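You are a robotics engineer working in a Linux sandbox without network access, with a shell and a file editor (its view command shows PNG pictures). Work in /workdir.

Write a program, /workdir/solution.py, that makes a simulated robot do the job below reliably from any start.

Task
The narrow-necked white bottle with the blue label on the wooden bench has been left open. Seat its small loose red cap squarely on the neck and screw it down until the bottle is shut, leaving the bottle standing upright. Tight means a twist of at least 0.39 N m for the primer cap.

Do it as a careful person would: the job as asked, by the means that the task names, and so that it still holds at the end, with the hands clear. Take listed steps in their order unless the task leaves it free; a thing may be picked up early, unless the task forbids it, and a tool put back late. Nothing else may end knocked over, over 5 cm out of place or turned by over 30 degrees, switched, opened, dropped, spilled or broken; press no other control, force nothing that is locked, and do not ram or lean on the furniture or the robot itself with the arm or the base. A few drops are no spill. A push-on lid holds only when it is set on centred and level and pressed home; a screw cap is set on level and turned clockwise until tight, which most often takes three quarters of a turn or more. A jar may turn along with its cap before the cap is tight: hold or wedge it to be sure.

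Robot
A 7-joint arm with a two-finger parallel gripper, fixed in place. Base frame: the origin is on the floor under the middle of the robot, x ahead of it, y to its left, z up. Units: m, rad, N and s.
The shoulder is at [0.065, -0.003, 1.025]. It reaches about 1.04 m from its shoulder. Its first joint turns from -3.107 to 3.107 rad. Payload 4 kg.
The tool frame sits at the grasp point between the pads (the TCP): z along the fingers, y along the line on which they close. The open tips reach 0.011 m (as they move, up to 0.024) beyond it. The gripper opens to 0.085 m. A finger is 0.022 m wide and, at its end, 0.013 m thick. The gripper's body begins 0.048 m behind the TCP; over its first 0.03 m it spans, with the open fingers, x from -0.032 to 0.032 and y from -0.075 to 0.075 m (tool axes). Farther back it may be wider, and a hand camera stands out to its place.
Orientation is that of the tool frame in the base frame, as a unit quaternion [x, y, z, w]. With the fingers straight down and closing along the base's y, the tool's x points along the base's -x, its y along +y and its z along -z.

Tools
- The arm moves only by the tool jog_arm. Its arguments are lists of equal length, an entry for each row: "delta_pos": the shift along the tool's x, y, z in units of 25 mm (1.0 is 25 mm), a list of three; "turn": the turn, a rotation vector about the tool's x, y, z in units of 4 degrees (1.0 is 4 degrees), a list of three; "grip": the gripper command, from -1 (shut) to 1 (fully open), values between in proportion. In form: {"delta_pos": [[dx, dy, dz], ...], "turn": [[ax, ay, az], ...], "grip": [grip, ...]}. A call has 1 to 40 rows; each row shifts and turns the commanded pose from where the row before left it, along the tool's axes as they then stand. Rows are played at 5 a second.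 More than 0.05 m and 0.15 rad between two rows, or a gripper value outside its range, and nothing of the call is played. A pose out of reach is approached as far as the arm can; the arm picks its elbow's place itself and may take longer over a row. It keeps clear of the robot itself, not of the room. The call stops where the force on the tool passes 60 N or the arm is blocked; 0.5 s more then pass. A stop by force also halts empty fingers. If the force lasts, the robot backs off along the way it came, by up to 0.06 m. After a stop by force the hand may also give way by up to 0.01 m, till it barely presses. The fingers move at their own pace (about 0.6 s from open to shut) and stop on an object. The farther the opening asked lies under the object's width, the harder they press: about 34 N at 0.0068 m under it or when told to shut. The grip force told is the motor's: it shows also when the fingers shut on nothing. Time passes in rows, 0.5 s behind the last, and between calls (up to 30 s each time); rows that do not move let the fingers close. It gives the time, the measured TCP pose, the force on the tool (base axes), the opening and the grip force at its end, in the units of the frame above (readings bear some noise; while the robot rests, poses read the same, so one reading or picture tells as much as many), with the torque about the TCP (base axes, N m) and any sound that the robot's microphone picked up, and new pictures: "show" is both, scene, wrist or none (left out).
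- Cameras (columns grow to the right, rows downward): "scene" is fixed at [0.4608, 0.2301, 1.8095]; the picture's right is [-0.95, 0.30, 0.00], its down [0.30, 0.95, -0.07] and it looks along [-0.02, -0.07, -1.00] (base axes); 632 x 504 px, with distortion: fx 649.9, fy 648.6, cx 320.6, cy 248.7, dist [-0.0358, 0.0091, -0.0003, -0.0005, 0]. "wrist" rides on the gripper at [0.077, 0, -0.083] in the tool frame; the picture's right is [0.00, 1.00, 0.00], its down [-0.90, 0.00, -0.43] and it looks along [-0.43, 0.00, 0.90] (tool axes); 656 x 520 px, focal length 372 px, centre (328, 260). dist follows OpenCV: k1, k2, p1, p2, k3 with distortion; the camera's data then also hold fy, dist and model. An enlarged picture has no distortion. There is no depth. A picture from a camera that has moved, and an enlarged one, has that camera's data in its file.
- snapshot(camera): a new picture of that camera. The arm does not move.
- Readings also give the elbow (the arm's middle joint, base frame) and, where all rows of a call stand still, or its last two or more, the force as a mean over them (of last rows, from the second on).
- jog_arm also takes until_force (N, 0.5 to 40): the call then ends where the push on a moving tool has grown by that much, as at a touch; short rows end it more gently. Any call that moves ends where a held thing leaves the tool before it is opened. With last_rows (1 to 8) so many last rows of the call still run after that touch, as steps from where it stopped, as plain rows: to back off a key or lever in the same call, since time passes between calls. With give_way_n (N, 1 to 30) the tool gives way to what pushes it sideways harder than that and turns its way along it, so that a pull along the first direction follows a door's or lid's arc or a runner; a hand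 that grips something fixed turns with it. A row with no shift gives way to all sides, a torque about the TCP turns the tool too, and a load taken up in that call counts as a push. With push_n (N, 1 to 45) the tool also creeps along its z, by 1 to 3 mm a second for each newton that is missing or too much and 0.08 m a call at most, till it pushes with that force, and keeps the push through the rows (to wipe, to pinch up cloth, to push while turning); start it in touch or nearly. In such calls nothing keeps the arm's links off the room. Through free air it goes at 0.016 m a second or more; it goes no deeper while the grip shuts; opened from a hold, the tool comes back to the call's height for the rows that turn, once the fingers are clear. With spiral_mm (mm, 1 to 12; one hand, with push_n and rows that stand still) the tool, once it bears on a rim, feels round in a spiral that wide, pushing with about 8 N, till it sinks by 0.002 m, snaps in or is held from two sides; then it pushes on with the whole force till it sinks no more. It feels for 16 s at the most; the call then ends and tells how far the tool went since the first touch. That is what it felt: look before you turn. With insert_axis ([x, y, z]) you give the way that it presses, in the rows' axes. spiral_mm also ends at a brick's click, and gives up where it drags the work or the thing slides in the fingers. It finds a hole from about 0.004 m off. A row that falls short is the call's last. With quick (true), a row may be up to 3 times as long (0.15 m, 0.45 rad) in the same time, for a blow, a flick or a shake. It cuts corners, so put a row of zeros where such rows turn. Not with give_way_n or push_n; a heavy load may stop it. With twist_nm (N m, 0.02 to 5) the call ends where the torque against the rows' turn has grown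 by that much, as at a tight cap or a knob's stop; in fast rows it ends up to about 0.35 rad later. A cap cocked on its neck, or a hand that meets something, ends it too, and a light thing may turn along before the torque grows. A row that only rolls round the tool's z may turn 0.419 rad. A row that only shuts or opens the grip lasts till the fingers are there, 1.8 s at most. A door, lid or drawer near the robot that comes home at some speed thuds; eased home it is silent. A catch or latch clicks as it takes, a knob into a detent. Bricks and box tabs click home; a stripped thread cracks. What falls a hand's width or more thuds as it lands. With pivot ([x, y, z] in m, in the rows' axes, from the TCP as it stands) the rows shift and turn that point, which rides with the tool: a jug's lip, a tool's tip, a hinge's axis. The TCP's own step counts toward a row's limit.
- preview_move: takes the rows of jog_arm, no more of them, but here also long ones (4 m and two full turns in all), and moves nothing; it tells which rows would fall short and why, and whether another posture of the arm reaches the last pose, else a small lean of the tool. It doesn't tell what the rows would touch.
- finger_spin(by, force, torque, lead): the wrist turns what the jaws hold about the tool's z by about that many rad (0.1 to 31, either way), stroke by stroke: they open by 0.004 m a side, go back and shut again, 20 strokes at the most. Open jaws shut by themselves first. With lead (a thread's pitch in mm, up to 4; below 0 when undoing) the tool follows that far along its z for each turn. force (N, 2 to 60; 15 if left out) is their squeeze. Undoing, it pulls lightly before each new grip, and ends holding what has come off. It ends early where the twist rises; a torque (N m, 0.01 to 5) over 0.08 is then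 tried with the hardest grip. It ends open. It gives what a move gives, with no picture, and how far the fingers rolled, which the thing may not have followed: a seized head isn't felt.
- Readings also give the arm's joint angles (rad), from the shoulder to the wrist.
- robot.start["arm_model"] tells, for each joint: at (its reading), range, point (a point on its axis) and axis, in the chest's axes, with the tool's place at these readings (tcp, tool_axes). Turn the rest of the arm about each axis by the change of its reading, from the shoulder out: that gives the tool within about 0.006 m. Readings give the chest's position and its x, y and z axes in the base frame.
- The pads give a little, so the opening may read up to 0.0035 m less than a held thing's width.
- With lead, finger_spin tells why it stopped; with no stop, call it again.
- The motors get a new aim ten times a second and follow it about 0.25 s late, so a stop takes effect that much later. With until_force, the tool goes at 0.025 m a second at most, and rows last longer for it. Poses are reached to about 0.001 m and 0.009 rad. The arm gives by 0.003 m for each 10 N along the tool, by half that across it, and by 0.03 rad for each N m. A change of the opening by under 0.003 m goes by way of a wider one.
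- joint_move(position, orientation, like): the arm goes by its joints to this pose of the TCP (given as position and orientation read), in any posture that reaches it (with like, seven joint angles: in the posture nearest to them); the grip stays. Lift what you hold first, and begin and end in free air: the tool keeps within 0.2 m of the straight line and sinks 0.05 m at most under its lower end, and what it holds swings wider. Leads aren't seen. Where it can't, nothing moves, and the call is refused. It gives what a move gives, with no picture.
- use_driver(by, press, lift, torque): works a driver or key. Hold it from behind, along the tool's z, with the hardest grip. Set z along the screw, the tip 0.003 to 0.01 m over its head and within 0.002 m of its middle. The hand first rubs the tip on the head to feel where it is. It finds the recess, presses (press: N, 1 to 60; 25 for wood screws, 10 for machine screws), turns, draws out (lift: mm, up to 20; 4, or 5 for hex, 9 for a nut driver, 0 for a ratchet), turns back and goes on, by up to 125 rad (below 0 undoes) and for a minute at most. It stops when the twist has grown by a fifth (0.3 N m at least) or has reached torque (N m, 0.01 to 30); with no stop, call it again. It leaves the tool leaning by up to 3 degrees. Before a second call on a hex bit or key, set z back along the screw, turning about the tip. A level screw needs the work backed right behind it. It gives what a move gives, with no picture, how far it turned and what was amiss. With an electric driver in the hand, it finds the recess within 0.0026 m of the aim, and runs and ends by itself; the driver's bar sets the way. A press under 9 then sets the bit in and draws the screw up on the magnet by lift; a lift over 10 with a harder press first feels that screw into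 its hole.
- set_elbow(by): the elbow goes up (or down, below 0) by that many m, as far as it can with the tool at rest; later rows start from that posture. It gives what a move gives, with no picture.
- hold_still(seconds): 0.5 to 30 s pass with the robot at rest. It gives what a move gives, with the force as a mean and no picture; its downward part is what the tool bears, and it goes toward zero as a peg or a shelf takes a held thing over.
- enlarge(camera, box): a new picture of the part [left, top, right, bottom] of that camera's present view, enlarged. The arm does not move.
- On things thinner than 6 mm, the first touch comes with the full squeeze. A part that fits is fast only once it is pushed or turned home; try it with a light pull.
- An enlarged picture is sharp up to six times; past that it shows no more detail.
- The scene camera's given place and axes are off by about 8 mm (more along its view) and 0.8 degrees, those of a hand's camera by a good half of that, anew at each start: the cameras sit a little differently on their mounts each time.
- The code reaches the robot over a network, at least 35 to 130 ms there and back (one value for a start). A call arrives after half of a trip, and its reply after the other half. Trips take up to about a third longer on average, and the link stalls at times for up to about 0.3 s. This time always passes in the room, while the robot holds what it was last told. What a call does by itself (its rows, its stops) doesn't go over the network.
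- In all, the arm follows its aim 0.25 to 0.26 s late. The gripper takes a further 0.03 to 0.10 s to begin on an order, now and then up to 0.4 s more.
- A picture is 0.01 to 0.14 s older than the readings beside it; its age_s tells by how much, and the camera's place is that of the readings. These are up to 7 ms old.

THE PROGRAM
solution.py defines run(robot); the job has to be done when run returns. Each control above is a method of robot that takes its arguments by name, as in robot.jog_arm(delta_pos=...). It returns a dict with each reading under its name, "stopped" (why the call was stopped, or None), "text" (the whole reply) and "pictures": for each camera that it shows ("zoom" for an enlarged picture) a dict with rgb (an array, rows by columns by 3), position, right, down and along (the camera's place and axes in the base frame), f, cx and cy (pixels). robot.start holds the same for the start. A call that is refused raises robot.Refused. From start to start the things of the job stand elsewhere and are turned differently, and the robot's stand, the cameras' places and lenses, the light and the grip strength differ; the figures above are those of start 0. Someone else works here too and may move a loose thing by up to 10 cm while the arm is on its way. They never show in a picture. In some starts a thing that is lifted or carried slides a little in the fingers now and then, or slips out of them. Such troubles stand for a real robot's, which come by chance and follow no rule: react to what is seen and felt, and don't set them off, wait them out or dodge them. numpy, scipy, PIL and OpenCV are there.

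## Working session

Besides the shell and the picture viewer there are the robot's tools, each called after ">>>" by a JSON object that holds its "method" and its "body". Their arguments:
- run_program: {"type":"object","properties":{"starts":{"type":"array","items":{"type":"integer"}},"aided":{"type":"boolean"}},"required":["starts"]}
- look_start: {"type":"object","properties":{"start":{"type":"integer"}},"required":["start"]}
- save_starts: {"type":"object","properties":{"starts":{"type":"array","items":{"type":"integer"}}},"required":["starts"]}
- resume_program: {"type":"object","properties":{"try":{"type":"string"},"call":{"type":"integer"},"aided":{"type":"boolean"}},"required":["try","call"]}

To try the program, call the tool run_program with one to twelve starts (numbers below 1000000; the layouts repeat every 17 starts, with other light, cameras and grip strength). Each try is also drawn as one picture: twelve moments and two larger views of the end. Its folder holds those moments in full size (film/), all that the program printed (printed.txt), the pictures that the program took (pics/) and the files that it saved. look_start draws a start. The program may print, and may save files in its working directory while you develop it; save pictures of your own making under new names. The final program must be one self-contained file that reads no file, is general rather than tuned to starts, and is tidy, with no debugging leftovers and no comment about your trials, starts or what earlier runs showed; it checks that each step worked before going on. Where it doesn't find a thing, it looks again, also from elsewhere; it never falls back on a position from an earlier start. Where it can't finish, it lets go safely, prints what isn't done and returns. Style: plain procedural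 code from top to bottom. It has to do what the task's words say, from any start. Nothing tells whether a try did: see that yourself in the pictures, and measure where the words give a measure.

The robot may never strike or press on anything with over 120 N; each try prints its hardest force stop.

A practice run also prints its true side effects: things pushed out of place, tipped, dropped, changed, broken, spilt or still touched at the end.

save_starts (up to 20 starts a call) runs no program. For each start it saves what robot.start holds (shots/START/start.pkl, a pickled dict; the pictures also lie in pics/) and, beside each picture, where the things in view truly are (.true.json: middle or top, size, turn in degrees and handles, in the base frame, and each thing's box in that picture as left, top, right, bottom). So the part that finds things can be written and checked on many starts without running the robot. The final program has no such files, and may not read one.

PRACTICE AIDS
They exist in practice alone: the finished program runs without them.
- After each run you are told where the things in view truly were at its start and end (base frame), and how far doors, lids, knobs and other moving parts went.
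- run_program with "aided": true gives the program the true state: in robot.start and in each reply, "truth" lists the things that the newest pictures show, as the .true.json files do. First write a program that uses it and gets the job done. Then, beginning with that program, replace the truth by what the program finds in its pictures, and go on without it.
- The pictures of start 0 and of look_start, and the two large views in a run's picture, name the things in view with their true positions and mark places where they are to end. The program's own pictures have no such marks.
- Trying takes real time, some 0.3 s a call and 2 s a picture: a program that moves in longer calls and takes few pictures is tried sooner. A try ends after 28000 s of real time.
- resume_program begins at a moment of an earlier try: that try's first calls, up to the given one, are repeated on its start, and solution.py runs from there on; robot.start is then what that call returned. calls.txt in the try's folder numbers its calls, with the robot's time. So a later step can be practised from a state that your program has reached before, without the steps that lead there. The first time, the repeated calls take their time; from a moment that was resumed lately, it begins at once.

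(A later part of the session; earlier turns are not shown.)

```bash
cd /workdir; for s in 5 6; do echo "=== $s"; cut -c1-330 runs/012_start$s/printed.txt | sed -n 1,140p | grep -v "DEV mount" | tail -n +20 | head -70; done
```

```text
=== 5
    !! out of reach, approached as far as the arm can: row 2 (row 2: joint 1 at its end (1 is at the shoulder); short by 0.003 m and 0.052 rad) STOPPED= None
12 see_mouth>see_mouth>close_up enlarge TRUE [('bottle', [0.275, 0.335, 0.934], -136.0, 0), ('cap', [0.516, 0.205, 0.858], -45.0, 0)]
DEV mouth [0.275  0.3358 1.0172]
13 calibrate>travel>move  t=13.3 p=[0.2902, 0.3112, 1.0804] yaw=-100.7 lean=[3.  0.4] F=[0.2, -0.4, 0.1] T=[-0.01, 0.0, 0.0] w=0.0851 g=0.1 J=[3.06, -0.52, 1.55, 1.6, 0.57, 1.54, -0.14]
    !! out of reach, approached as far as the arm can: row 7 (row 7: joint 1 at its end (1 is at the shoulder); short by 0.002 m and 0.07 rad) STOPPED= None
14 see_mouth>see_mouth>close_up enlarge TRUE [('bottle', [0.275, 0.335, 0.934], -136.0, 0), ('cap', [0.516, 0.205, 0.858], -45.0, 0)]
DEV mouth [0.2758 0.3346 1.02  ]
DEV calibrated True [0.2759 0.3346 1.0168] [2.5 2.8 6.9] [-0.28  0.88  0.45]
15 travel>rise>move  t=14.6 p=[0.2902, 0.3109, 1.0874] yaw=-100.6 lean=[2.9 0.3] F=[0.6, 0.5, 0.2] T=[0.0, 0.0, -0.02] w=0.0851 g=0.1 J=[3.06, -0.52, 1.55, 1.58, 0.57, 1.56, -0.13]
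16 look_from>travel>move  t=15.4 p=[0.2881, 0.3133, 1.1007] yaw=-100.1 lean=[2.4 0.5] F=[0.4, 0.5, 0.2] T=[-0.02, -0.01, 0.0] w=0.0851 g=0.1 J=[3.06, -0.43, 1.65, 1.54, 0.47, 1.55, -0.02]
    !! out of reach, approached as far as the arm can: row 1 (row 1: joint 1 at its end (1 is at the shoulder); short by 0.023 m and 0.017 rad) STOPPED= None
17 find_cap>look_from>snapshot snapshot TRUE [('bottle', [0.275, 0.335, 0.934], -136.0, 0), ('cap', [0.516, 0.205, 0.858], -45.0, 0)]
18 cap_in_view>see_loose_cap>close_up enlarge TRUE [('bottle', [0.275, 0.335, 0.934], -136.0, 0), ('cap', [0.516, 0.205, 0.858], -45.0, 0)]
DEV loose cap [0.5113 0.2062 0.8568] [0. 0. 1.] 0.43
19 pick_cap>travel>move  t=20.8 p=[0.5101, 0.205, 1.094] yaw=20.0 lean=[ 0.2 -0.1] F=[0.21, -0.18, 0.36] T=[0.01, 0.01, 0.01] w=0.0851 g=0.1 J=[2.92, -0.84, 1.54, 1.16, 0.9, 1.86, 2.44]
20 put_cap_on>pick_cap>snapshot snapshot TRUE [('bottle', [0.275, 0.335, 0.934], -136.0, 0), ('cap', [0.516, 0.205, 0.858], -45.0, 0)]
21 cap_in_view>see_loose_cap>close_up enlarge TRUE [('bottle', [0.275, 0.335, 0.934], -136.0, 0), ('cap', [0.516, 0.205, 0.858], -45.0, 0)]
DEV loose cap [0.5195 0.2048 0.8568] [0. 0. 1.] 0.93
22 look_from>travel>move  t=22.9 p=[0.5127, 0.205, 1.1823] yaw=18.3 lean=[-0.2  0.4] F=[0.5, 0.3, -0.3] T=[0.0, -0.01, -0.02] w=0.0851 g=0.0 J=[3.06, -0.74, 1.66, 0.8, 0.86, 2.06, 2.59]
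    !! out of reach, approached as far as the arm can: row 3 (row 3: joint 1, 6 at its end (1 is at the shoulder); short by 0.009 m and 0.0 rad) STOPPED= None
23 find_cap>look_from>snapshot snapshot TRUE [('bottle', [0.275, 0.335, 0.934], -136.0, 0), ('cap', [0.516, 0.205, 0.858], -45.0, 0)]
24 cap_in_view>see_loose_cap>close_up enlarge TRUE [('bottle', [0.275, 0.335, 0.934], -136.0, 0), ('cap', [0.516, 0.205, 0.858], -45.0, 0)]
DEV loose cap [0.5197 0.2039 0.8568] [0. 0. 1.] 0.69
25 pick_cap>travel>move  t=25.4 p=[0.521, 0.2034, 1.0946] yaw=18.3 lean=[ 0.2 -0.1] F=[-0.09, 0.43, -0.54] T=[-0.04, -0.03, 0.03] w=0.0851 g=0.0 J=[2.93, -0.81, 1.64, 1.13, 0.84, 1.82, 2.48]
26 put_cap_on>pick_cap>snapshot snapshot TRUE [('bottle', [0.275, 0.335, 0.934], -136.0, 0), ('cap', [0.516, 0.205, 0.858], -45.0, 0)]
27 cap_in_view>see_loose_cap>close_up enlarge TRUE [('bottle', [0.275, 0.335, 0.934], -136.0, 0), ('cap', [0.516, 0.205, 0.858], -45.0, 0)]
DEV loose cap [0.5192 0.2048 0.8568] [0. 0. 1.] 0.84
28 look_from>travel>move  t=27.6 p=[0.5177, 0.204, 1.179] yaw=14.8 lean=[0.3 0.4] F=[0.7, 0.2, 0.0] T=[-0.01, -0.04, 0.01] w=0.0851 g=0.1 J=[3.06, -0.74, 1.66, 0.81, 0.86, 2.05, 2.53]
    !! out of reach, approached as far as the arm can: row 3 (row 3: joint 1, 6 at its end (1 is at the shoulder); short by 0.012 m and 0.017 rad) STOPPED= None
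29 find_cap>look_from>snapshot snapshot TRUE [('bottle', [0.275, 0.335, 0.934], -136.0, 0), ('cap', [0.516, 0.205, 0.858], -45.0, 0)]
30 cap_in_view>see_loose_cap>close_up enlarge TRUE [('bottle', [0.275, 0.335, 0.934], -136.0, 0), ('cap', [0.516, 0.205, 0.858], -45.0, 0)]
DEV loose cap [0.5194 0.2037 0.8568] [0. 0. 1.] 0.69
31 pick_cap>travel>move  t=30.0 p=[0.5183, 0.2032, 1.0968] yaw=18.3 lean=[ 0.  -0.2] F=[-0.04, 0.34, -0.44] T=[-0.02, 0.0, 0.0] w=0.0851 g=0.1 J=[2.93, -0.82, 1.61, 1.12, 0.86, 1.84, 2.46]
32 put_cap_on>pick_cap>snapshot snapshot TRUE [('bottle', [0.275, 0.335, 0.934], -136.0, 0), ('cap', [0.516, 0.205, 0.858], -45.0, 0)]
33 cap_in_view>see_loose_cap>close_up enlarge TRUE [('bottle', [0.275, 0.335, 0.934], -136.0, 0), ('cap', [0.516, 0.205, 0.858], -45.0, 0)]
DEV loose cap [0.519  0.2047 0.8568] [0. 0. 1.] 0.88
34 look_from>travel>move  t=32.4 p=[0.5167, 0.2039, 1.1807] yaw=14.9 lean=[-0.   0.3] F=[-1.0, 0.1, 0.4] T=[0.02, 0.0, 0.0] w=0.0851 g=0.1 J=[3.06, -0.75, 1.64, 0.8, 0.88, 2.06, 2.53]
    !! out of reach, approached as far as the arm can: row 3 (row 3: joint 1, 6 at its end (1 is at the shoulder); short by 0.008 m and 0.0 rad) STOPPED= None
35 find_cap>look_from>snapshot snapshot TRUE [('bottle', [0.275, 0.335, 0.934], -136.0, 0), ('cap', [0.516, 0.205, 0.858], -45.0, 0)]
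36 cap_in_view>see_loose_cap>close_up enlarge TRUE [('bottle', [0.275, 0.335, 0.934], -136.0, 0), ('cap', [0.516, 0.205, 0.858], -45.0, 0)]
DEV loose cap [0.5194 0.2039 0.8568] [0. 0. 1.] 0.73
37 pick_cap>travel>move  t=35.0 p=[0.5233, 0.2003, 1.0977] yaw=18.8 lean=[ 0.2 -0.2] F=[0.19, 0.19, -0.08] T=[-0.02, 0.01, 0.01] w=0.0851 g=0.0 J=[2.93, -0.82, 1.62, 1.11, 0.87, 1.85, 2.49]
38 put_cap_on>pick_cap>snapshot snapshot TRUE [('bottle', [0.275, 0.335, 0.934], -136.0, 0), ('cap', [0.516, 0.205, 0.858], -45.0, 0)]
39 cap_in_view>see_loose_cap>close_up enlarge TRUE [('bottle', [0.275, 0.335, 0.934], -136.0, 0), ('cap', [0.516, 0.205, 0.858], -45.0, 0)]
DEV loose cap [0.5191 0.2047 0.8568] [0. 0. 1.] 0.8
40 cap_in_view>see_loose_cap>close_up enlarge TRUE [('bottle', [0.275, 0.335, 0.934], -136.0, 0), ('cap', [0.516, 0.205, 0.858], -45.0, 0)]
41 look_from>travel>move  t=37.2 p=[0.5175, 0.2027, 1.1811] yaw=14.5 lean=[0.1 0.5] F=[-0.3, 0.8, -1.1] T=[0.0, 0.03, 0.01] w=0.0851 g=0.1 J=[3.06, -0.75, 1.64, 0.8, 0.88, 2.06, 2.53]
    !! out of reach, approached as far as the arm can: row 3 (row 3: joint 1, 6 at its end (1 is at the shoulder); short by 0.006 m and 0.0 rad) STOPPED= None
42 find_cap>look_from>snapshot snapshot TRUE [('bottle', [0.275, 0.335, 0.934], -136.0, 0), ('cap', [0.516, 0.205, 0.858], -45.0, 0)]
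43 cap_in_view>see_loose_cap>close_up enlarge TRUE [('bottle', [0.275, 0.335, 0.934], -136.0, 0), ('cap', [0.516, 0.205, 0.858], -45.0, 0)]
DEV loose cap [0.5192 0.2038 0.8568] [0. 0. 1.] 0.7
44 pick_cap>travel>move  t=39.7 p=[0.5211, 0.2031, 1.0977] yaw=18.5 lean=[ 0.2 -0.1] F=[0.27, 0.02, -0.49] T=[0.0, 0.03, 0.0] w=0.0851 g=0.0 J=[2.93, -0.82, 1.62, 1.12, 0.86, 1.84, 2.48]
45 put_cap_on>pick_cap>snapshot snapshot TRUE [('bottle', [0.275, 0.335, 0.934], -136.0, 0), ('cap', [0.516, 0.205, 0.858], -45.0, 0)]
46 cap_in_view>see_loose_cap>close_up enlarge TRUE [('bottle', [0.275, 0.335, 0.934], -136.0, 0), ('cap', [0.516, 0.205, 0.858], -45.0, 0)]
DEV loose cap [0.5192 0.2048 0.8568] [0. 0. 1.] 0.76
47 put_cap_on>pick_cap>move {'until_force': 4} t=49.5 p=[0.5193, 0.2035, 0.9053] yaw=18.6 lean=[-0.3 -0.1] F=[0.14, -0.01, -0.07] T=[-0.01, 0.02, -0.02] w=0.0553 g=0.0 J=[2.86, -1.02, 1.74, 1.54, 1.01, 1.45, 2.28]
48 pick_cap>see_loose_cap>close_up enlarge TRUE [('bottle', [0.275, 0.335, 0.934], -136.0, 0), ('cap', [0.516, 0.205, 0.858], -45.0, 0)]
DEV loose cap [0.5162 0.2061 0.8568] [0. 0. 1.] 0.41
49 pick_cap>grip_cap>move {'until_force': 5} t=52.7 p=[0.5155, 0.2092, 0.8732] yaw=18.5 lean=[ 0.1 -0.2] F=[-0.22, -0.21, 0.04] T=[0.0, -0.01, -0.02] w=0.0553 g=0.2 J=[2.88, -1.06, 1.77, 1.6, 1.06, 1.39, 2.23]
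50 grip_cap>settle>nudge  t=53.9 p=[0.516, 0.2064, 0.8734] yaw=18.5 lean=[ 0.1 -0.2] F=[-0.26, -0.13, -0.12] T=[0.0, 0.0, 0.03] w=0.0553 g=0.1 J=[2.87, -1.06, 1.77, 1.6, 1.06, 1.39, 2.24]
51 pick_cap>grip_cap>set_opening  t=55.3 p=[0.5161, 0.2063, 0.8736] yaw=18.5 lean=[ 0.1 -0.2] F=[0.07, -0.06, 0.48] T=[0.03, -0.01, -0.01] w=0.0314 g=31.9 J=[2.87, -1.06, 1.77, 1.6, 1.06, 1.39, 2.24]
52 travel>rise>move  t=57.4 p=[0.5159, 0.2026, 1.0869] yaw=18.5 lean=[ 0.1 -0.2] F=[0.2, 0.1, -0.4] T=[0.0, 0.05, 0.02] w=0.0314 g=32.0 J=[2.91, -0.82, 1.61, 1.17, 0.86, 1.82, 2.45]
53 seat_cap>travel>move  t=58.6 p=[0.5637, 0.2665, 1.0868] yaw=21.4 lean=[6.1 4.2] F=[-0.2, 0.0, 0.5] T=[-0.02, -0.05, 0.0] w=0.0314 g=31.8 J=[3.06, -0.84, 1.72, 1.03, 0.91, 1.7, 2.53]
    !! out of reach, approached as far as the arm can: row 3 (row 3: joint 1 at its end (1 is at the shoulder); short by 0.04 m and 0.07 rad) STOPPED= None
54 see_mouth>see_mouth>close_up enlarge TRUE [('bottle', [0.275, 0.335, 0.934], -136.0, 0), ('cap', [0.565, 0.267, 1.072], -42.0, 7)]
55 see_mouth>see_mouth>snapshot snapshot TRUE [('bottle', [0.275, 0.335, 0.934], -136.0, 0), ('cap', [0.565, 0.267, 1.073], -42.0, 7)]
DEV mouth None
56 seat_cap>rise>move  t=60.0 p=[0.5649, 0.2647, 1.0999] yaw=20.9 lean=[6.3 4.7] F=[0.0, -0.2, -0.5] T=[0.0, 0.0, 0.02] w=0.0314 g=31.9 J=[3.06, -0.83, 1.71, 1.0, 0.91, 1.72, 2.54]
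    !! out of reach, approached as far as the arm can: row 1 (row 1: joint 1 at its end (1 is at the shoulder); short by 0.024 m and 0.0 rad) STOPPED= None
57 seat_cap>search_mouth>snapshot snapshot TRUE [('bottle', [0.275, 0.335, 0.934], -136.0, 0), ('cap', [0.566, 0.266, 1.085], -43.0, 8)]
=== 6
    !! out of reach, approached as far as the arm can: row 3 (row 3: joint 1 at its end (1 is at the shoulder); short by 0.009 m and 0.122 rad) STOPPED= None
15 see_mouth>see_mouth>close_up enlarge TRUE [('bottle', [0.515, 0.299, 0.934], -45.0, 0), ('cap', [0.658, 0.205, 0.858], -45.0, 0)]
DEV mouth [0.5221 0.3    1.0231]
16 calibrate>travel>move  t=20.4 p=[0.4828, 0.2496, 1.1405] yaw=-7.7 lean=[0.4 0.3] F=[0.1, -0.1, 0.3] T=[0.04, -0.01, 0.01] w=0.0849 g=0.1 J=[3.06, -0.75, 1.62, 1.03, 0.82, 1.92, 1.94]
    !! out of reach, approached as far as the arm can: row 2 (row 2: joint 1 at its end (1 is at the shoulder); short by 0.003 m and 0.07 rad) STOPPED= None
17 see_mouth>see_mouth>close_up enlarge TRUE [('bottle', [0.515, 0.299, 0.934], -45.0, 0), ('cap', [0.658, 0.205, 0.858], -45.0, 0)]
DEV mouth [0.5123 0.2948 1.0279]
18 calibrate>travel>move  t=21.6 p=[0.4845, 0.2488, 1.1393] yaw=-15.9 lean=[0.8 0.1] F=[0.3, -0.8, 0.7] T=[0.01, 0.01, 0.02] w=0.0849 g=0.0 J=[3.06, -0.71, 1.72, 1.03, 0.75, 1.87, 1.84]
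    !! out of reach, approached as far as the arm can: row 2 (row 2: joint 1 at its end (1 is at the shoulder); short by 0.003 m and 0.052 rad) STOPPED= None
19 see_mouth>see_mouth>close_up enlarge TRUE [('bottle', [0.515, 0.299, 0.934], -45.0, 0), ('cap', [0.658, 0.205, 0.858], -45.0, 0)]
DEV mouth [0.5134 0.2958 1.0224]
20 calibrate>travel>move  t=23.2 p=[0.4881, 0.2536, 1.13] yaw=-39.5 lean=[1.5 0.2] F=[-1.0, -0.7, -0.1] T=[0.01, 0.0, 0.06] w=0.0849 g=0.1 J=[3.06, -0.73, 1.7, 1.06, 0.78, 1.85, 1.41]
    !! out of reach, approached as far as the arm can: row 4 (row 4: joint 1 at its end (1 is at the shoulder); short by 0.004 m and 0.14 rad) STOPPED= None
21 see_mouth>see_mouth>close_up enlarge TRUE [('bottle', [0.515, 0.299, 0.934], -45.0, 0), ('cap', [0.658, 0.205, 0.858], -45.0, 0)]
DEV mouth [0.5121 0.2988 1.0247]
DEV calibrated True [0.515  0.2995 1.0209] [ 1.2 -4.3 -8.2] [0.18 0.2  0.03]
22 look_from>travel>move  t=24.3 p=[0.4888, 0.254, 1.1312] yaw=-39.4 lean=[1.6 0.3] F=[-0.6, -1.1, -0.1] T=[0.03, -0.03, 0.01] w=0.0849 g=0.1 J=[3.06, -0.78, 1.6, 1.05, 0.86, 1.9, 1.36]
    !! out of reach, approached as far as the arm can: row 1 (row 1: joint 1 at its end (1 is at the shoulder); short by 0.025 m and 0.017 rad) STOPPED= None
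23 find_cap>look_from>snapshot snapshot TRUE [('bottle', [0.515, 0.299, 0.934], -45.0, 0), ('cap', [0.658, 0.205, 0.858], -45.0, 0)]
24 cap_in_view>see_loose_cap>close_up enlarge TRUE [('bottle', [0.515, 0.299, 0.934], -45.0, 0), ('cap', [0.658, 0.205, 0.858], -45.0, 0)]
DEV loose cap [0.6595 0.2059 0.8609] [0. 0. 1.] 0.13
25 pick_cap>travel>move  t=26.7 p=[0.5664, 0.23, 1.1196] yaw=-13.1 lean=[4.3 1.7] F=[0.2, 0.7, 0.1] T=[0.01, -0.01, 0.0] w=0.0849 g=0.0 J=[3.06, -0.84, 1.67, 0.91, 0.96, 1.87, 2.01]
    !! out of reach, approached as far as the arm can: row 5 (row 5: joint 1 at its end (1 is at the shoulder); short by 0.018 m and 0.105 rad) STOPPED= None
26 put_cap_on>pick_cap>snapshot snapshot TRUE [('bottle', [0.515, 0.299, 0.934], -45.0, 0), ('cap', [0.658, 0.205, 0.858], -45.0, 0)]
27 cap_in_view>see_loose_cap>close_up enlarge TRUE [('bottle', [0.515, 0.299, 0.934], -45.0, 0), ('cap', [0.658, 0.205, 0.858], -45.0, 0)]
DEV loose cap [0.6579 0.206  0.8609] [0. 0. 1.] 0.08
28 put_cap_on>pick_cap>move {'until_force': 4} t=37.9 p=[0.6569, 0.2053, 0.9072] yaw=19.5 lean=[-0.   0.1] F=[-0.07, -0.17, 0.04] T=[-0.01, -0.02, 0.03] w=0.0553 g=0.0 J=[3.04, -1.2, 1.73, 0.95, 1.18, 1.66, 2.65]
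29 pick_cap>see_loose_cap>close_up enlarge TRUE [('bottle', [0.515, 0.299, 0.934], -45.0, 0), ('cap', [0.658, 0.205, 0.858], -45.0, 0)]
DEV loose cap [0.6575 0.2057 0.8609] [0. 0. 1.] 0.18
30 pick_cap>grip_cap>move {'until_force': 5} t=40.7 p=[0.6581, 0.206, 0.8794] yaw=19.5 lean=[-0.   0.1] F=[0.01, 0.12, 0.03] T=[0.0, 0.0, -0.02] w=0.0553 g=0.1 J=[3.03, -1.24, 1.74, 0.99, 1.2, 1.62, 2.63]
31 grip_cap>settle>nudge  t=41.9 p=[0.6581, 0.2064, 0.8786] yaw=19.5 lean=[-0.   0.1] F=[-0.09, 0.0, -0.19] T=[0.02, 0.0, 0.01] w=0.0553 g=0.1 J=[3.03, -1.24, 1.74, 0.99, 1.2, 1.61, 2.62]
32 grip_cap>settle>nudge  t=43.0 p=[0.6575, 0.2056, 0.8785] yaw=19.5 lean=[-0.   0.1] F=[-0.17, 0.24, 0.11] T=[-0.03, 0.04, 0.0] w=0.0553 g=0.1 J=[3.02, -1.24, 1.74, 1.0, 1.2, 1.61, 2.62]
33 pick_cap>grip_cap>set_opening  t=44.4 p=[0.6574, 0.2056, 0.8778] yaw=19.6 lean=[-0.   0.1] F=[0.01, -0.15, 0.04] T=[0.03, 0.01, 0.01] w=0.0318 g=43.4 J=[3.02, -1.24, 1.74, 1.0, 1.2, 1.61, 2.62]
34 travel>rise>move  t=46.0 p=[0.6555, 0.2037, 1.0374] yaw=19.6 lean=[4.9 1.7] F=[0.0, 0.1, 0.0] T=[0.01, 0.03, 0.02] w=0.0318 g=43.4 J=[3.06, -1.03, 1.66, 0.81, 1.15, 1.79, 2.72]
    !! out of reach, approached as far as the arm can: row 5 (row 5: joint 1 at its end (1 is at the shoulder); short by 0.019 m and 0.017 rad) STOPPED= None
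35 seat_cap>travel>move  t=46.7 p=[0.6521, 0.207, 1.0394] yaw=19.6 lean=[4.9 1.7] F=[-0.6, -0.2, -0.4] T=[0.04, 0.01, 0.01] w=0.0318 g=43.5 J=[3.06, -1.03, 1.66, 0.82, 1.15, 1.79, 2.71]
    !! out of reach, approached as far as the arm can: row 1 (row 1: joint 1 at its end (1 is at the shoulder); short by 0.03 m and 0.052 rad) STOPPED= None
36 see_mouth>see_mouth>snapshot snapshot TRUE [('bottle', [0.515, 0.299, 0.934], -45.0, 0), ('cap', [0.654, 0.208, 1.02], -45.0, 5)]
DEV mouth None
37 seat_cap>rise>move  t=48.3 p=[0.6533, 0.2068, 1.1437] yaw=19.5 lean=[13.5  5.1] F=[-0.4, 0.0, -0.6] T=[-0.01, -0.03, 0.01] w=0.0318 g=43.7 J=[3.06, -0.86, 1.67, 0.73, 1.09, 1.78, 2.77]
    !! out of reach, approached as far as the arm can: row 3 (row 3: joint 1 at its end (1 is at the shoulder); short by 0.009 m and 0.017 rad) STOPPED= None
38 seat_cap>search_mouth>snapshot snapshot TRUE [('bottle', [0.515, 0.299, 0.934], -45.0, 0), ('cap', [0.657, 0.208, 1.129], -45.0, 14)]
39 look_from>travel>move  t=49.9 p=[0.6492, 0.2086, 1.1453] yaw=19.0 lean=[13.3  4.6] F=[-0.2, 0.4, -0.3] T=[-0.01, 0.0, 0.02] w=0.0853 g=0.0 J=[3.07, -0.86, 1.68, 0.73, 1.09, 1.79, 2.76]
    !! out of reach, approached as far as the arm can: row 1 (row 1: joint 1 at its end (1 is at the shoulder); short by 0.03 m and 0.035 rad) | heard: thud STOPPED= None
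40 search_mouth>look_from>snapshot snapshot TRUE [('bottle', [0.515, 0.299, 0.934], -45.0, 0), ('cap', [0.76, 0.236, 0.858], -21.0, 0)]
41 look_from>travel>move  t=51.1 p=[0.6451, 0.2106, 1.1473] yaw=14.1 lean=[13.1  5.3] F=[-0.2, -0.2, 0.5] T=[-0.01, -0.01, -0.03] w=0.0853 g=0.1 J=[3.06, -0.85, 1.68, 0.74, 1.07, 1.78, 2.66]
    !! out of reach, approached as far as the arm can: row 1 (row 1: joint 1 at its end (1 is at the shoulder); short by 0.004 m and 0.052 rad) STOPPED= None
42 search_mouth>look_from>snapshot snapshot TRUE [('bottle', [0.515, 0.299, 0.934], -45.0, 0), ('cap', [0.76, 0.236, 0.858], -21.0, 0)]
43 look_from>travel>move  t=53.9 p=[0.414, 0.2337, 1.1923] yaw=12.9 lean=[ 0.1 -0.5] F=[-0.55, 0.02, 0.23] T=[0.03, -0.01, 0.01] w=0.0853 g=0.0 J=[2.98, -0.59, 1.6, 1.07, 0.65, 1.97, 2.27]
44 search_mouth>look_from>snapshot snapshot TRUE [('bottle', [0.515, 0.299, 0.934], -45.0, 0)]
45 seat_cap>travel>move  t=55.5 p=[0.4487, 0.2535, 1.1636] yaw=17.8 lean=[-0.2  0.1] F=[0.4, -0.7, -0.8] T=[0.01, -0.02, -0.02] w=0.0853 g=0.1 J=[3.06, -0.65, 1.71, 1.04, 0.68, 1.91, 2.4]
    !! out of reach, approached as far as the arm can: row 2 (row 2: joint 1 at its end (1 is at the shoulder); short by 0.021 m and 0.035 rad) STOPPED= None
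46 look_from>travel>move  t=58.0 p=[0.6597, 0.2053, 1.1934] yaw=3.4 lean=[19.1  6.5] F=[0.44, 0.18, -0.04] T=[0.02, 0.01, 0.02] w=0.0853 g=0.1 J=[3.06, -0.81, 1.64, 0.68, 1.13, 1.76, 2.52]
47 find_cap>look_from>snapshot snapshot TRUE [('bottle', [0.515, 0.299, 0.934], -45.0, 0), ('cap', [0.76, 0.236, 0.858], -21.0, 0)]
48 cap_in_view>see_loose_cap>close_up enlarge TRUE [('bottle', [0.515, 0.299, 0.934], -45.0, 0), ('cap', [0.76, 0.236, 0.858], -21.0, 0)]
DEV loose cap [0.7593 0.2373 0.8609] [0. 0. 1.] 0.06
49 pick_cap>travel>move  t=59.3 p=[0.6689, 0.2068, 1.1862] yaw=3.8 lean=[19.5  6.6] F=[0.1, -0.8, -0.4] T=[0.04, 0.03, 0.0] w=0.0853 g=0.0 J=[3.06, -0.81, 1.7, 0.69, 1.09, 1.72, 2.54]
    !! out of reach, approached as far as the arm can: row 1 (row 1: joint 1 at its end (1 is at the shoulder); short by 0.023 m and 0.017 rad) STOPPED= None
50 put_cap_on>pick_cap>snapshot snapshot TRUE [('bottle', [0.515, 0.299, 0.934], -45.0, 0), ('cap', [0.76, 0.236, 0.858], -21.0, 0)]
51 cap_in_view>see_loose_cap>close_up enlarge TRUE [('bottle', [0.515, 0.299, 0.934], -45.0, 0), ('cap', [0.76, 0.236, 0.858], -21.0, 0)]
DEV loose cap [0.759  0.2373 0.8609] [0. 0. 1.] 0.07
52 put_cap_on>pick_cap>move {'until_force': 4} t=61.4 p=[0.6725, 0.2075, 1.1735] yaw=3.8 lean=[18.8  6.7] F=[0.7, 0.0, 0.4] T=[0.01, -0.04, 0.02] w=0.0551 g=0.1 J=[3.05, -0.83, 1.7, 0.7, 1.09, 1.71, 2.53]
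    !! out of reach, approached as far as the arm can: row 1 (row 1: joint 1 at its end (1 is at the shoulder); short by 0.023 m and 0.035 rad) STOPPED= None
53 pick_cap>see_loose_cap>close_up enlarge TRUE [('bottle', [0.515, 0.299, 0.934], -45.0, 0), ('cap', [0.76, 0.236, 0.858], -21.0, 0)]
DEV loose cap [0.759  0.2372 0.8609] [0. 0. 1.] 0.06
54 pick_cap>grip_cap>move {'until_force': 5} t=63.8 p=[0.6809, 0.2067, 1.1466] yaw=3.8 lean=[17.   6.3] F=[0.5, -0.3, 0.6] T=[-0.01, 0.02, 0.0] w=0.0551 g=0.0 J=[3.06, -0.9, 1.59, 0.7, 1.2, 1.75, 2.51]
    !! out of reach, approached as far as the arm can: row 8 (row 8: joint 1 at its end (1 is at the shoulder); short by 0.005 m and 0.017 rad) STOPPED= None
55 pick_cap>grip_cap>move {'until_force': 5} t=65.0 p=[0.6845, 0.2068, 1.1394] yaw=3.8 lean=[17.   6.3] F=[1.1, 0.1, -0.7] T=[0.0, 0.0, 0.02] w=0.0551 g=0.0 J=[3.05, -0.91, 1.6, 0.72, 1.21, 1.74, 2.51]
    !! out of reach, approached as far as the arm can: row 3 (row 3: joint 1 at its end (1 is at the shoulder); short by 0.004 m and 0.017 rad) STOPPED= None
56 pick_cap>grip_cap>set_opening  t=66.5 p=[0.6847, 0.2065, 1.139] yaw=3.8 lean=[17.   6.3] F=[-0.15, 0.03, -0.26] T=[-0.05, -0.02, 0.0] w=0.0 g=35.3 J=[3.05, -0.91, 1.6, 0.72, 1.21, 1.73, 2.51]
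```

```bash
cd /workdir; grep -n "thud" runs/012_start*/printed.txt | cut -c1-200; for s in 1; do echo "=== $s"; cut -c1-260 runs/012_start$s/printed.txt | grep -v "DEV mount" | grep -v "!! out of reach" | sed -n 18,80p; done
```

```text
runs/012_start5/printed.txt:97:    !! out of reach, approached as far as the arm can: row 1 (row 1: joint 1 at its end (1 is at the shoulder); short by 0.032 m and 0.07 rad) | heard: thud STOPPED= Non
runs/012_start6/printed.txt:69:    !! out of reach, approached as far as the arm can: row 1 (row 1: joint 1 at its end (1 is at the shoulder); short by 0.03 m and 0.035 rad) | heard: thud STOPPED= Non
=== 1
12 see_mouth>see_mouth>close_up enlarge TRUE [('bottle', [0.46, 0.321, 0.934], -97.0, 0), ('cap', [0.587, 0.205, 0.858], -45.0, 0)]
DEV mouth [0.4611 0.3195 1.0137]
13 calibrate>travel>move  t=16.5 p=[0.4718, 0.3135, 1.0805] yaw=9.7 lean=[7.  4.1] F=[0.6, 0.0, 0.6] T=[0.02, -0.02, -0.01] w=0.0852 g=0.1 J=[3.08, -0.73, 1.7, 1.29, 0.82, 1.59, 2.08]
14 see_mouth>see_mouth>close_up enlarge TRUE [('bottle', [0.46, 0.321, 0.934], -97.0, 0), ('cap', [0.587, 0.205, 0.858], -45.0, 0)]
DEV mouth [0.4611 0.3197 1.0136]
DEV calibrated True [0.4612 0.3197 1.0137] [1.2 0.3 0.7] [ 0.03 -0.09  0.  ]
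15 travel>rise>move  t=17.6 p=[0.4718, 0.3135, 1.0805] yaw=9.7 lean=[7.  4.1] F=[-0.5, -0.2, 0.4] T=[0.0, -0.01, 0.0] w=0.0852 g=0.1 J=[3.08, -0.73, 1.7, 1.29, 0.82, 1.59, 2.08]
16 look_from>travel>move  t=18.4 p=[0.4718, 0.3135, 1.0805] yaw=9.7 lean=[7.  4.1] F=[-0.9, 0.5, 0.3] T=[-0.05, -0.02, -0.01] w=0.0852 g=0.1 J=[3.08, -0.73, 1.7, 1.29, 0.82, 1.59, 2.08]
17 find_cap>look_from>snapshot snapshot TRUE [('bottle', [0.46, 0.321, 0.934], -97.0, 0), ('cap', [0.587, 0.205, 0.858], -45.0, 0)]
18 cap_in_view>see_loose_cap>close_up enlarge TRUE [('bottle', [0.46, 0.321, 0.934], -97.0, 0), ('cap', [0.587, 0.205, 0.858], -45.0, 0)]
DEV loose cap [0.5871 0.2032 0.8537] [0. 0. 1.] 0.06
19 travel>rise>move  t=20.0 p=[0.4718, 0.3135, 1.0805] yaw=9.7 lean=[7.  4.1] F=[0.0, 0.0, -0.1] T=[0.01, 0.0, -0.02] w=0.0852 g=0.0 J=[3.08, -0.73, 1.7, 1.29, 0.82, 1.59, 2.08]
    !! stops so far: 1 STOPPED= None
20 pick_cap>travel>move  t=21.6 p=[0.584, 0.2063, 1.094] yaw=22.0 lean=[0.2 0.9] F=[0.2, 0.1, -0.3] T=[0.01, 0.01, 0.0] w=0.0852 g=0.1 J=[3.05, -0.91, 1.68, 0.84, 0.98, 1.91, 2.7]
21 put_cap_on>pick_cap>snapshot snapshot TRUE [('bottle', [0.46, 0.321, 0.934], -97.0, 0), ('cap', [0.587, 0.205, 0.858], -45.0, 0)]
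22 cap_in_view>see_loose_cap>close_up enlarge TRUE [('bottle', [0.46, 0.321, 0.934], -97.0, 0), ('cap', [0.587, 0.205, 0.858], -45.0, 0)]
DEV loose cap [0.5882 0.2036 0.8537] [0. 0. 1.] 0.69
23 put_cap_on>pick_cap>move {'until_force': 4} t=31.7 p=[0.5888, 0.2007, 0.8998] yaw=22.8 lean=[ 0.1 -0.4] F=[0.02, -0.12, 0.06] T=[-0.01, -0.02, 0.0] w=0.0553 g=0.0 J=[2.92, -1.12, 1.75, 1.3, 1.09, 1.54, 2.51]
    !! stops so far: 1 STOPPED= None
24 pick_cap>see_loose_cap>close_up enlarge TRUE [('bottle', [0.46, 0.321, 0.934], -97.0, 0), ('cap', [0.587, 0.205, 0.858], -45.0, 0)]
DEV loose cap [0.5878 0.2045 0.8537] [0. 0. 1.] 0.09
25 pick_cap>grip_cap>move {'until_force': 5} t=34.6 p=[0.5867, 0.2063, 0.8728] yaw=22.8 lean=[-0.   0.1] F=[0.09, -0.05, -0.04] T=[-0.02, 0.01, -0.04] w=0.0553 g=0.0 J=[2.92, -1.15, 1.76, 1.34, 1.12, 1.49, 2.48]
    !! stops so far: 1 STOPPED= None
26 grip_cap>settle>nudge  t=35.8 p=[0.588, 0.2044, 0.8706] yaw=22.8 lean=[-0.   0.1] F=[0.15, -0.11, -0.01] T=[0.02, 0.0, -0.03] w=0.0553 g=0.1 J=[2.92, -1.16, 1.77, 1.34, 1.12, 1.49, 2.48]
    !! stops so far: 1 STOPPED= None
27 pick_cap>grip_cap>set_opening  t=37.0 p=[0.5889, 0.2036, 0.8735] yaw=22.7 lean=[0.2 0. ] F=[-0.03, -0.64, 3.39] T=[-0.02, 0.05, 0.0] w=0.0316 g=35.9 J=[2.92, -1.15, 1.76, 1.33, 1.12, 1.49, 2.48]
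    !! stops so far: 1 STOPPED= None
28 travel>rise>move  t=39.0 p=[0.5865, 0.2046, 1.0805] yaw=22.7 lean=[0.1 0. ] F=[-0.8, 0.5, 0.7] T=[-0.02, 0.0, 0.05] w=0.0316 g=35.7 J=[3.05, -0.93, 1.66, 0.87, 1.01, 1.9, 2.69]
    !! stops so far: 1 STOPPED= None
29 seat_cap>travel>move  t=39.8 p=[0.5767, 0.2173, 1.0811] yaw=24.5 lean=[-0.   0.1] F=[-0.9, 0.0, -0.7] T=[-0.05, 0.06, -0.01] w=0.0316 g=35.3 J=[3.06, -0.92, 1.68, 0.9, 0.98, 1.89, 2.69]
30 see_mouth>see_mouth>snapshot snapshot TRUE [('bottle', [0.46, 0.321, 0.934], -97.0, 0), ('cap', [0.575, 0.217, 1.066], -44.0, 0)]
DEV mouth None
31 seat_cap>rise>move  t=41.2 p=[0.5758, 0.2149, 1.1183] yaw=24.0 lean=[2.5 1.5] F=[0.7, -0.5, 0.7] T=[0.04, 0.02, 0.01] w=0.0316 g=35.7 J=[3.06, -0.85, 1.69, 0.84, 0.95, 1.9, 2.72]
32 seat_cap>search_mouth>snapshot snapshot TRUE [('bottle', [0.46, 0.321, 0.934], -97.0, 0), ('cap', [0.575, 0.215, 1.103], -44.0, 3)]
33 seat_cap>travel>move  t=42.5 p=[0.5711, 0.2203, 1.1158] yaw=23.7 lean=[2.3 1.7] F=[0.2, 0.4, -0.3] T=[-0.07, 0.01, 0.01] w=0.0316 g=35.7 J=[3.06, -0.85, 1.68, 0.86, 0.95, 1.89, 2.7]
34 see_mouth>see_mouth>close_up enlarge TRUE [('bottle', [0.46, 0.321, 0.934], -97.0, 0), ('cap', [0.571, 0.22, 1.1], -45.0, 3)]
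DEV mouth [0.4619 0.3206 1.0137]
35 seat_cap>see_held_cap>close_up enlarge TRUE [('bottle', [0.46, 0.321, 0.934], -97.0, 0), ('cap', [0.57, 0.22, 1.1], -45.0, 3)]
DEV held [ 0.37 -0.94 19.48] 0.2 [0.5719 0.2199 1.0963] 3e-05
36 seat_cap>lower_onto_neck>move {'until_force': 3} t=46.4 p=[0.5334, 0.2527, 1.0927] yaw=29.1 lean=[1.8 1.5] F=[-0.3, 0.1, 0.4] T=[-0.02, -0.03, 0.01] w=0.0316 g=35.6 J=[3.06, -0.84, 1.66, 1.04, 0.9, 1.81, 2.63]
37 seat_cap>lower_onto_neck>move {'until_force': 3} t=47.9 p=[0.5332, 0.255, 1.0915] yaw=29.1 lean=[1.8 1.5] F=[-0.03, -0.04, -0.03] T=[0.01, -0.01, 0.01] w=0.0316 g=36.0 J=[3.06, -0.84, 1.66, 1.04, 0.9, 1.81, 2.63]
    !! stops so far: 1 STOPPED= None
38 seat_cap>lower_onto_neck>nudge  t=48.7 p=[0.5332, 0.255, 1.0916] yaw=29.1 lean=[1.8 1.5] F=[0.1, 0.9, -0.7] T=[0.01, 0.0, -0.01] w=0.0316 g=35.5 J=[3.06, -0.84, 1.66, 1.04, 0.9, 1.81, 2.63]
39 seat_cap>lower_onto_neck>nudge  t=49.5 p=[0.527, 0.2599, 1.0919] yaw=28.5 lean=[1.7 2.1] F=[-0.6, -0.3, -0.1] T=[-0.02, 0.01, -0.03] w=0.0316 g=35.8 J=[3.06, -0.84, 1.66, 1.05, 0.89, 1.8, 2.6]
40 seat_cap>lower_onto_neck>nudge  t=50.4 p=[0.5178, 0.2671, 1.0919] yaw=28.5 lean=[2.3 2.1] F=[-0.1, -0.2, -0.4] T=[0.01, 0.0, 0.02] w=0.0316 g=36.0 J=[3.06, -0.88, 1.55, 1.09, 0.96, 1.83, 2.53]
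41 seat_cap>lower_onto_neck>nudge  t=51.2 p=[0.5153, 0.27, 1.0914] yaw=28.5 lean=[2.2 2.2] F=[0.2, 0.5, 0.1] T=[-0.04, 0.0, 0.0] w=0.0316 g=35.8 J=[3.06, -0.86, 1.58, 1.09, 0.94, 1.82, 2.53]
42 seat_cap>lower_onto_neck>nudge  t=52.0 p=[0.5124, 0.2723, 1.0923] yaw=27.9 lean=[2.2 2.7] F=[0.4, -0.9, -0.5] T=[0.0, -0.02, 0.02] w=0.0316 g=36.2 J=[3.06, -0.86, 1.57, 1.1, 0.93, 1.81, 2.51]
43 seat_cap>lower_onto_neck>nudge  t=52.8 p=[0.5052, 0.2781, 1.0906] yaw=28.0 lean=[2.6 2.8] F=[1.0, -0.3, 0.0] T=[0.03, 0.02, 0.01] w=0.0316 g=36.2 J=[3.06, -0.86, 1.57, 1.13, 0.93, 1.79, 2.48]
44 seat_cap>lower_onto_neck>nudge  t=53.6 p=[0.5039, 0.2798, 1.0907] yaw=27.9 lean=[2.6 2.8] F=[-0.7, 0.1, 0.1] T=[0.0, 0.02, 0.0] w=0.0316 g=35.8 J=[3.07, -0.85, 1.57, 1.13, 0.93, 1.79, 2.48]
45 seat_cap>lower_onto_neck>nudge  t=54.4 p=[0.5012, 0.2821, 1.0918] yaw=27.4 lean=[2.6 3.2] F=[0.0, -0.6, 0.0] T=[-0.01, 0.0, -0.05] w=0.0316 g=35.4 J=[3.06, -0.84, 1.58, 1.14, 0.9, 1.78, 2.47]
46 seat_cap>lower_onto_neck>nudge  t=55.2 p=[0.4994, 0.2839, 1.0921] yaw=27.4 lean=[3.  3.3] F=[0.1, 0.2, 0.6] T=[0.03, 0.0, -0.02] w=0.0316 g=35.7 J=[3.06, -0.84, 1.58, 1.15, 0.9, 1.77, 2.46]
47 seat_cap>lower_onto_neck>nudge  t=56.0 p=[0.4916, 0.2903, 1.0909] yaw=27.5 lean=[2.9 3.9] F=[1.3, -0.1, -1.2] T=[0.01, -0.01, 0.03] w=0.0316 g=35.9 J=[3.06, -0.83, 1.57, 1.17, 0.9, 1.75, 2.44]
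48 seat_cap>lower_onto_neck>nudge  t=56.8 p=[0.4888, 0.2928, 1.0909] yaw=27.0 lean=[3.4 4. ] F=[-0.1, -0.1, -0.1] T=[0.03, -0.02, 0.02] w=0.0316 g=35.6 J=[3.06, -0.83, 1.57, 1.18, 0.9, 1.74, 2.42]
49 seat_cap>lower_onto_neck>nudge  t=57.6 p=[0.4843, 0.2967, 1.0909] yaw=26.9 lean=[3.3 4.4] F=[-0.1, 0.2, -0.1] T=[-0.04, -0.01, 0.01] w=0.0316 g=35.8 J=[3.06, -0.79, 1.63, 1.2, 0.83, 1.7, 2.44]
50 seat_cap>lower_onto_neck>nudge  t=58.4 p=[0.4826, 0.2983, 1.0913] yaw=26.9 lean=[3.3 4.4] F=[0.5, -1.1, -0.2] T=[0.01, 0.0, -0.01] w=0.0316 g=35.7 J=[3.06, -0.78, 1.65, 1.2, 0.82, 1.69, 2.44]
51 seat_cap>lower_onto_neck>nudge  t=59.2 p=[0.4816, 0.2993, 1.0908] yaw=26.7 lean=[3.5 5. ] F=[-0.2, -0.3, -0.6] T=[0.05, 0.01, 0.02] w=0.0316 g=35.9 J=[3.06, -0.77, 1.64, 1.21, 0.82, 1.67, 2.43]
52 seat_cap>lower_onto_neck>nudge  t=60.0 p=[0.481, 0.3013, 1.0909] yaw=26.6 lean=[3.5 5. ] F=[1.1, -0.5, -0.1] T=[-0.02, -0.03, -0.03] w=0.0316 g=35.6 J=[3.06, -0.78, 1.65, 1.21, 0.82, 1.67, 2.43]
53 seat_cap>lower_onto_neck>nudge  t=60.8 p=[0.4789, 0.3034, 1.0918] yaw=26.6 lean=[3.4 4.8] F=[0.1, 0.1, -0.9] T=[-0.01, -0.01, 0.01] w=0.0316 g=36.0 J=[3.07, -0.77, 1.65, 1.21, 0.82, 1.68, 2.42]
54 seat_cap>lower_onto_neck>nudge  t=61.6 p=[0.4781, 0.3047, 1.0916] yaw=26.2 lean=[3.4 5.4] F=[0.2, -0.5, 0.3] T=[-0.01, 0.04, 0.03] w=0.0316 g=35.8 J=[3.06, -0.77, 1.64, 1.21, 0.81, 1.67, 2.41]
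55 seat_cap>lower_onto_neck>nudge  t=62.4 p=[0.4764, 0.3059, 1.0914] yaw=26.2 lean=[4.  5.5] F=[-0.1, -0.6, 0.7] T=[-0.01, 0.05, 0.02] w=0.0316 g=35.9 J=[3.06, -0.77, 1.64, 1.23, 0.81, 1.66, 2.4]
DEV lowered -50.3 [-0.1 -0.6  0.7] [0.4616 0.3215 1.0411]
56 seat_cap>travel>move  t=63.2 p=[0.4764, 0.3058, 1.0913] yaw=26.2 lean=[3.9 5.4] F=[0.1, -0.5, 0.3] T=[0.01, -0.02, 0.0] w=0.0316 g=36.0 J=[3.06, -0.77, 1.64, 1.23, 0.81, 1.66, 2.4]
57 see_mouth>see_mouth>close_up enlarge TRUE [('bottle', [0.46, 0.321, 0.934], -97.0, 0), ('cap', [0.476, 0.307, 1.076], -42.0, 7)]
```

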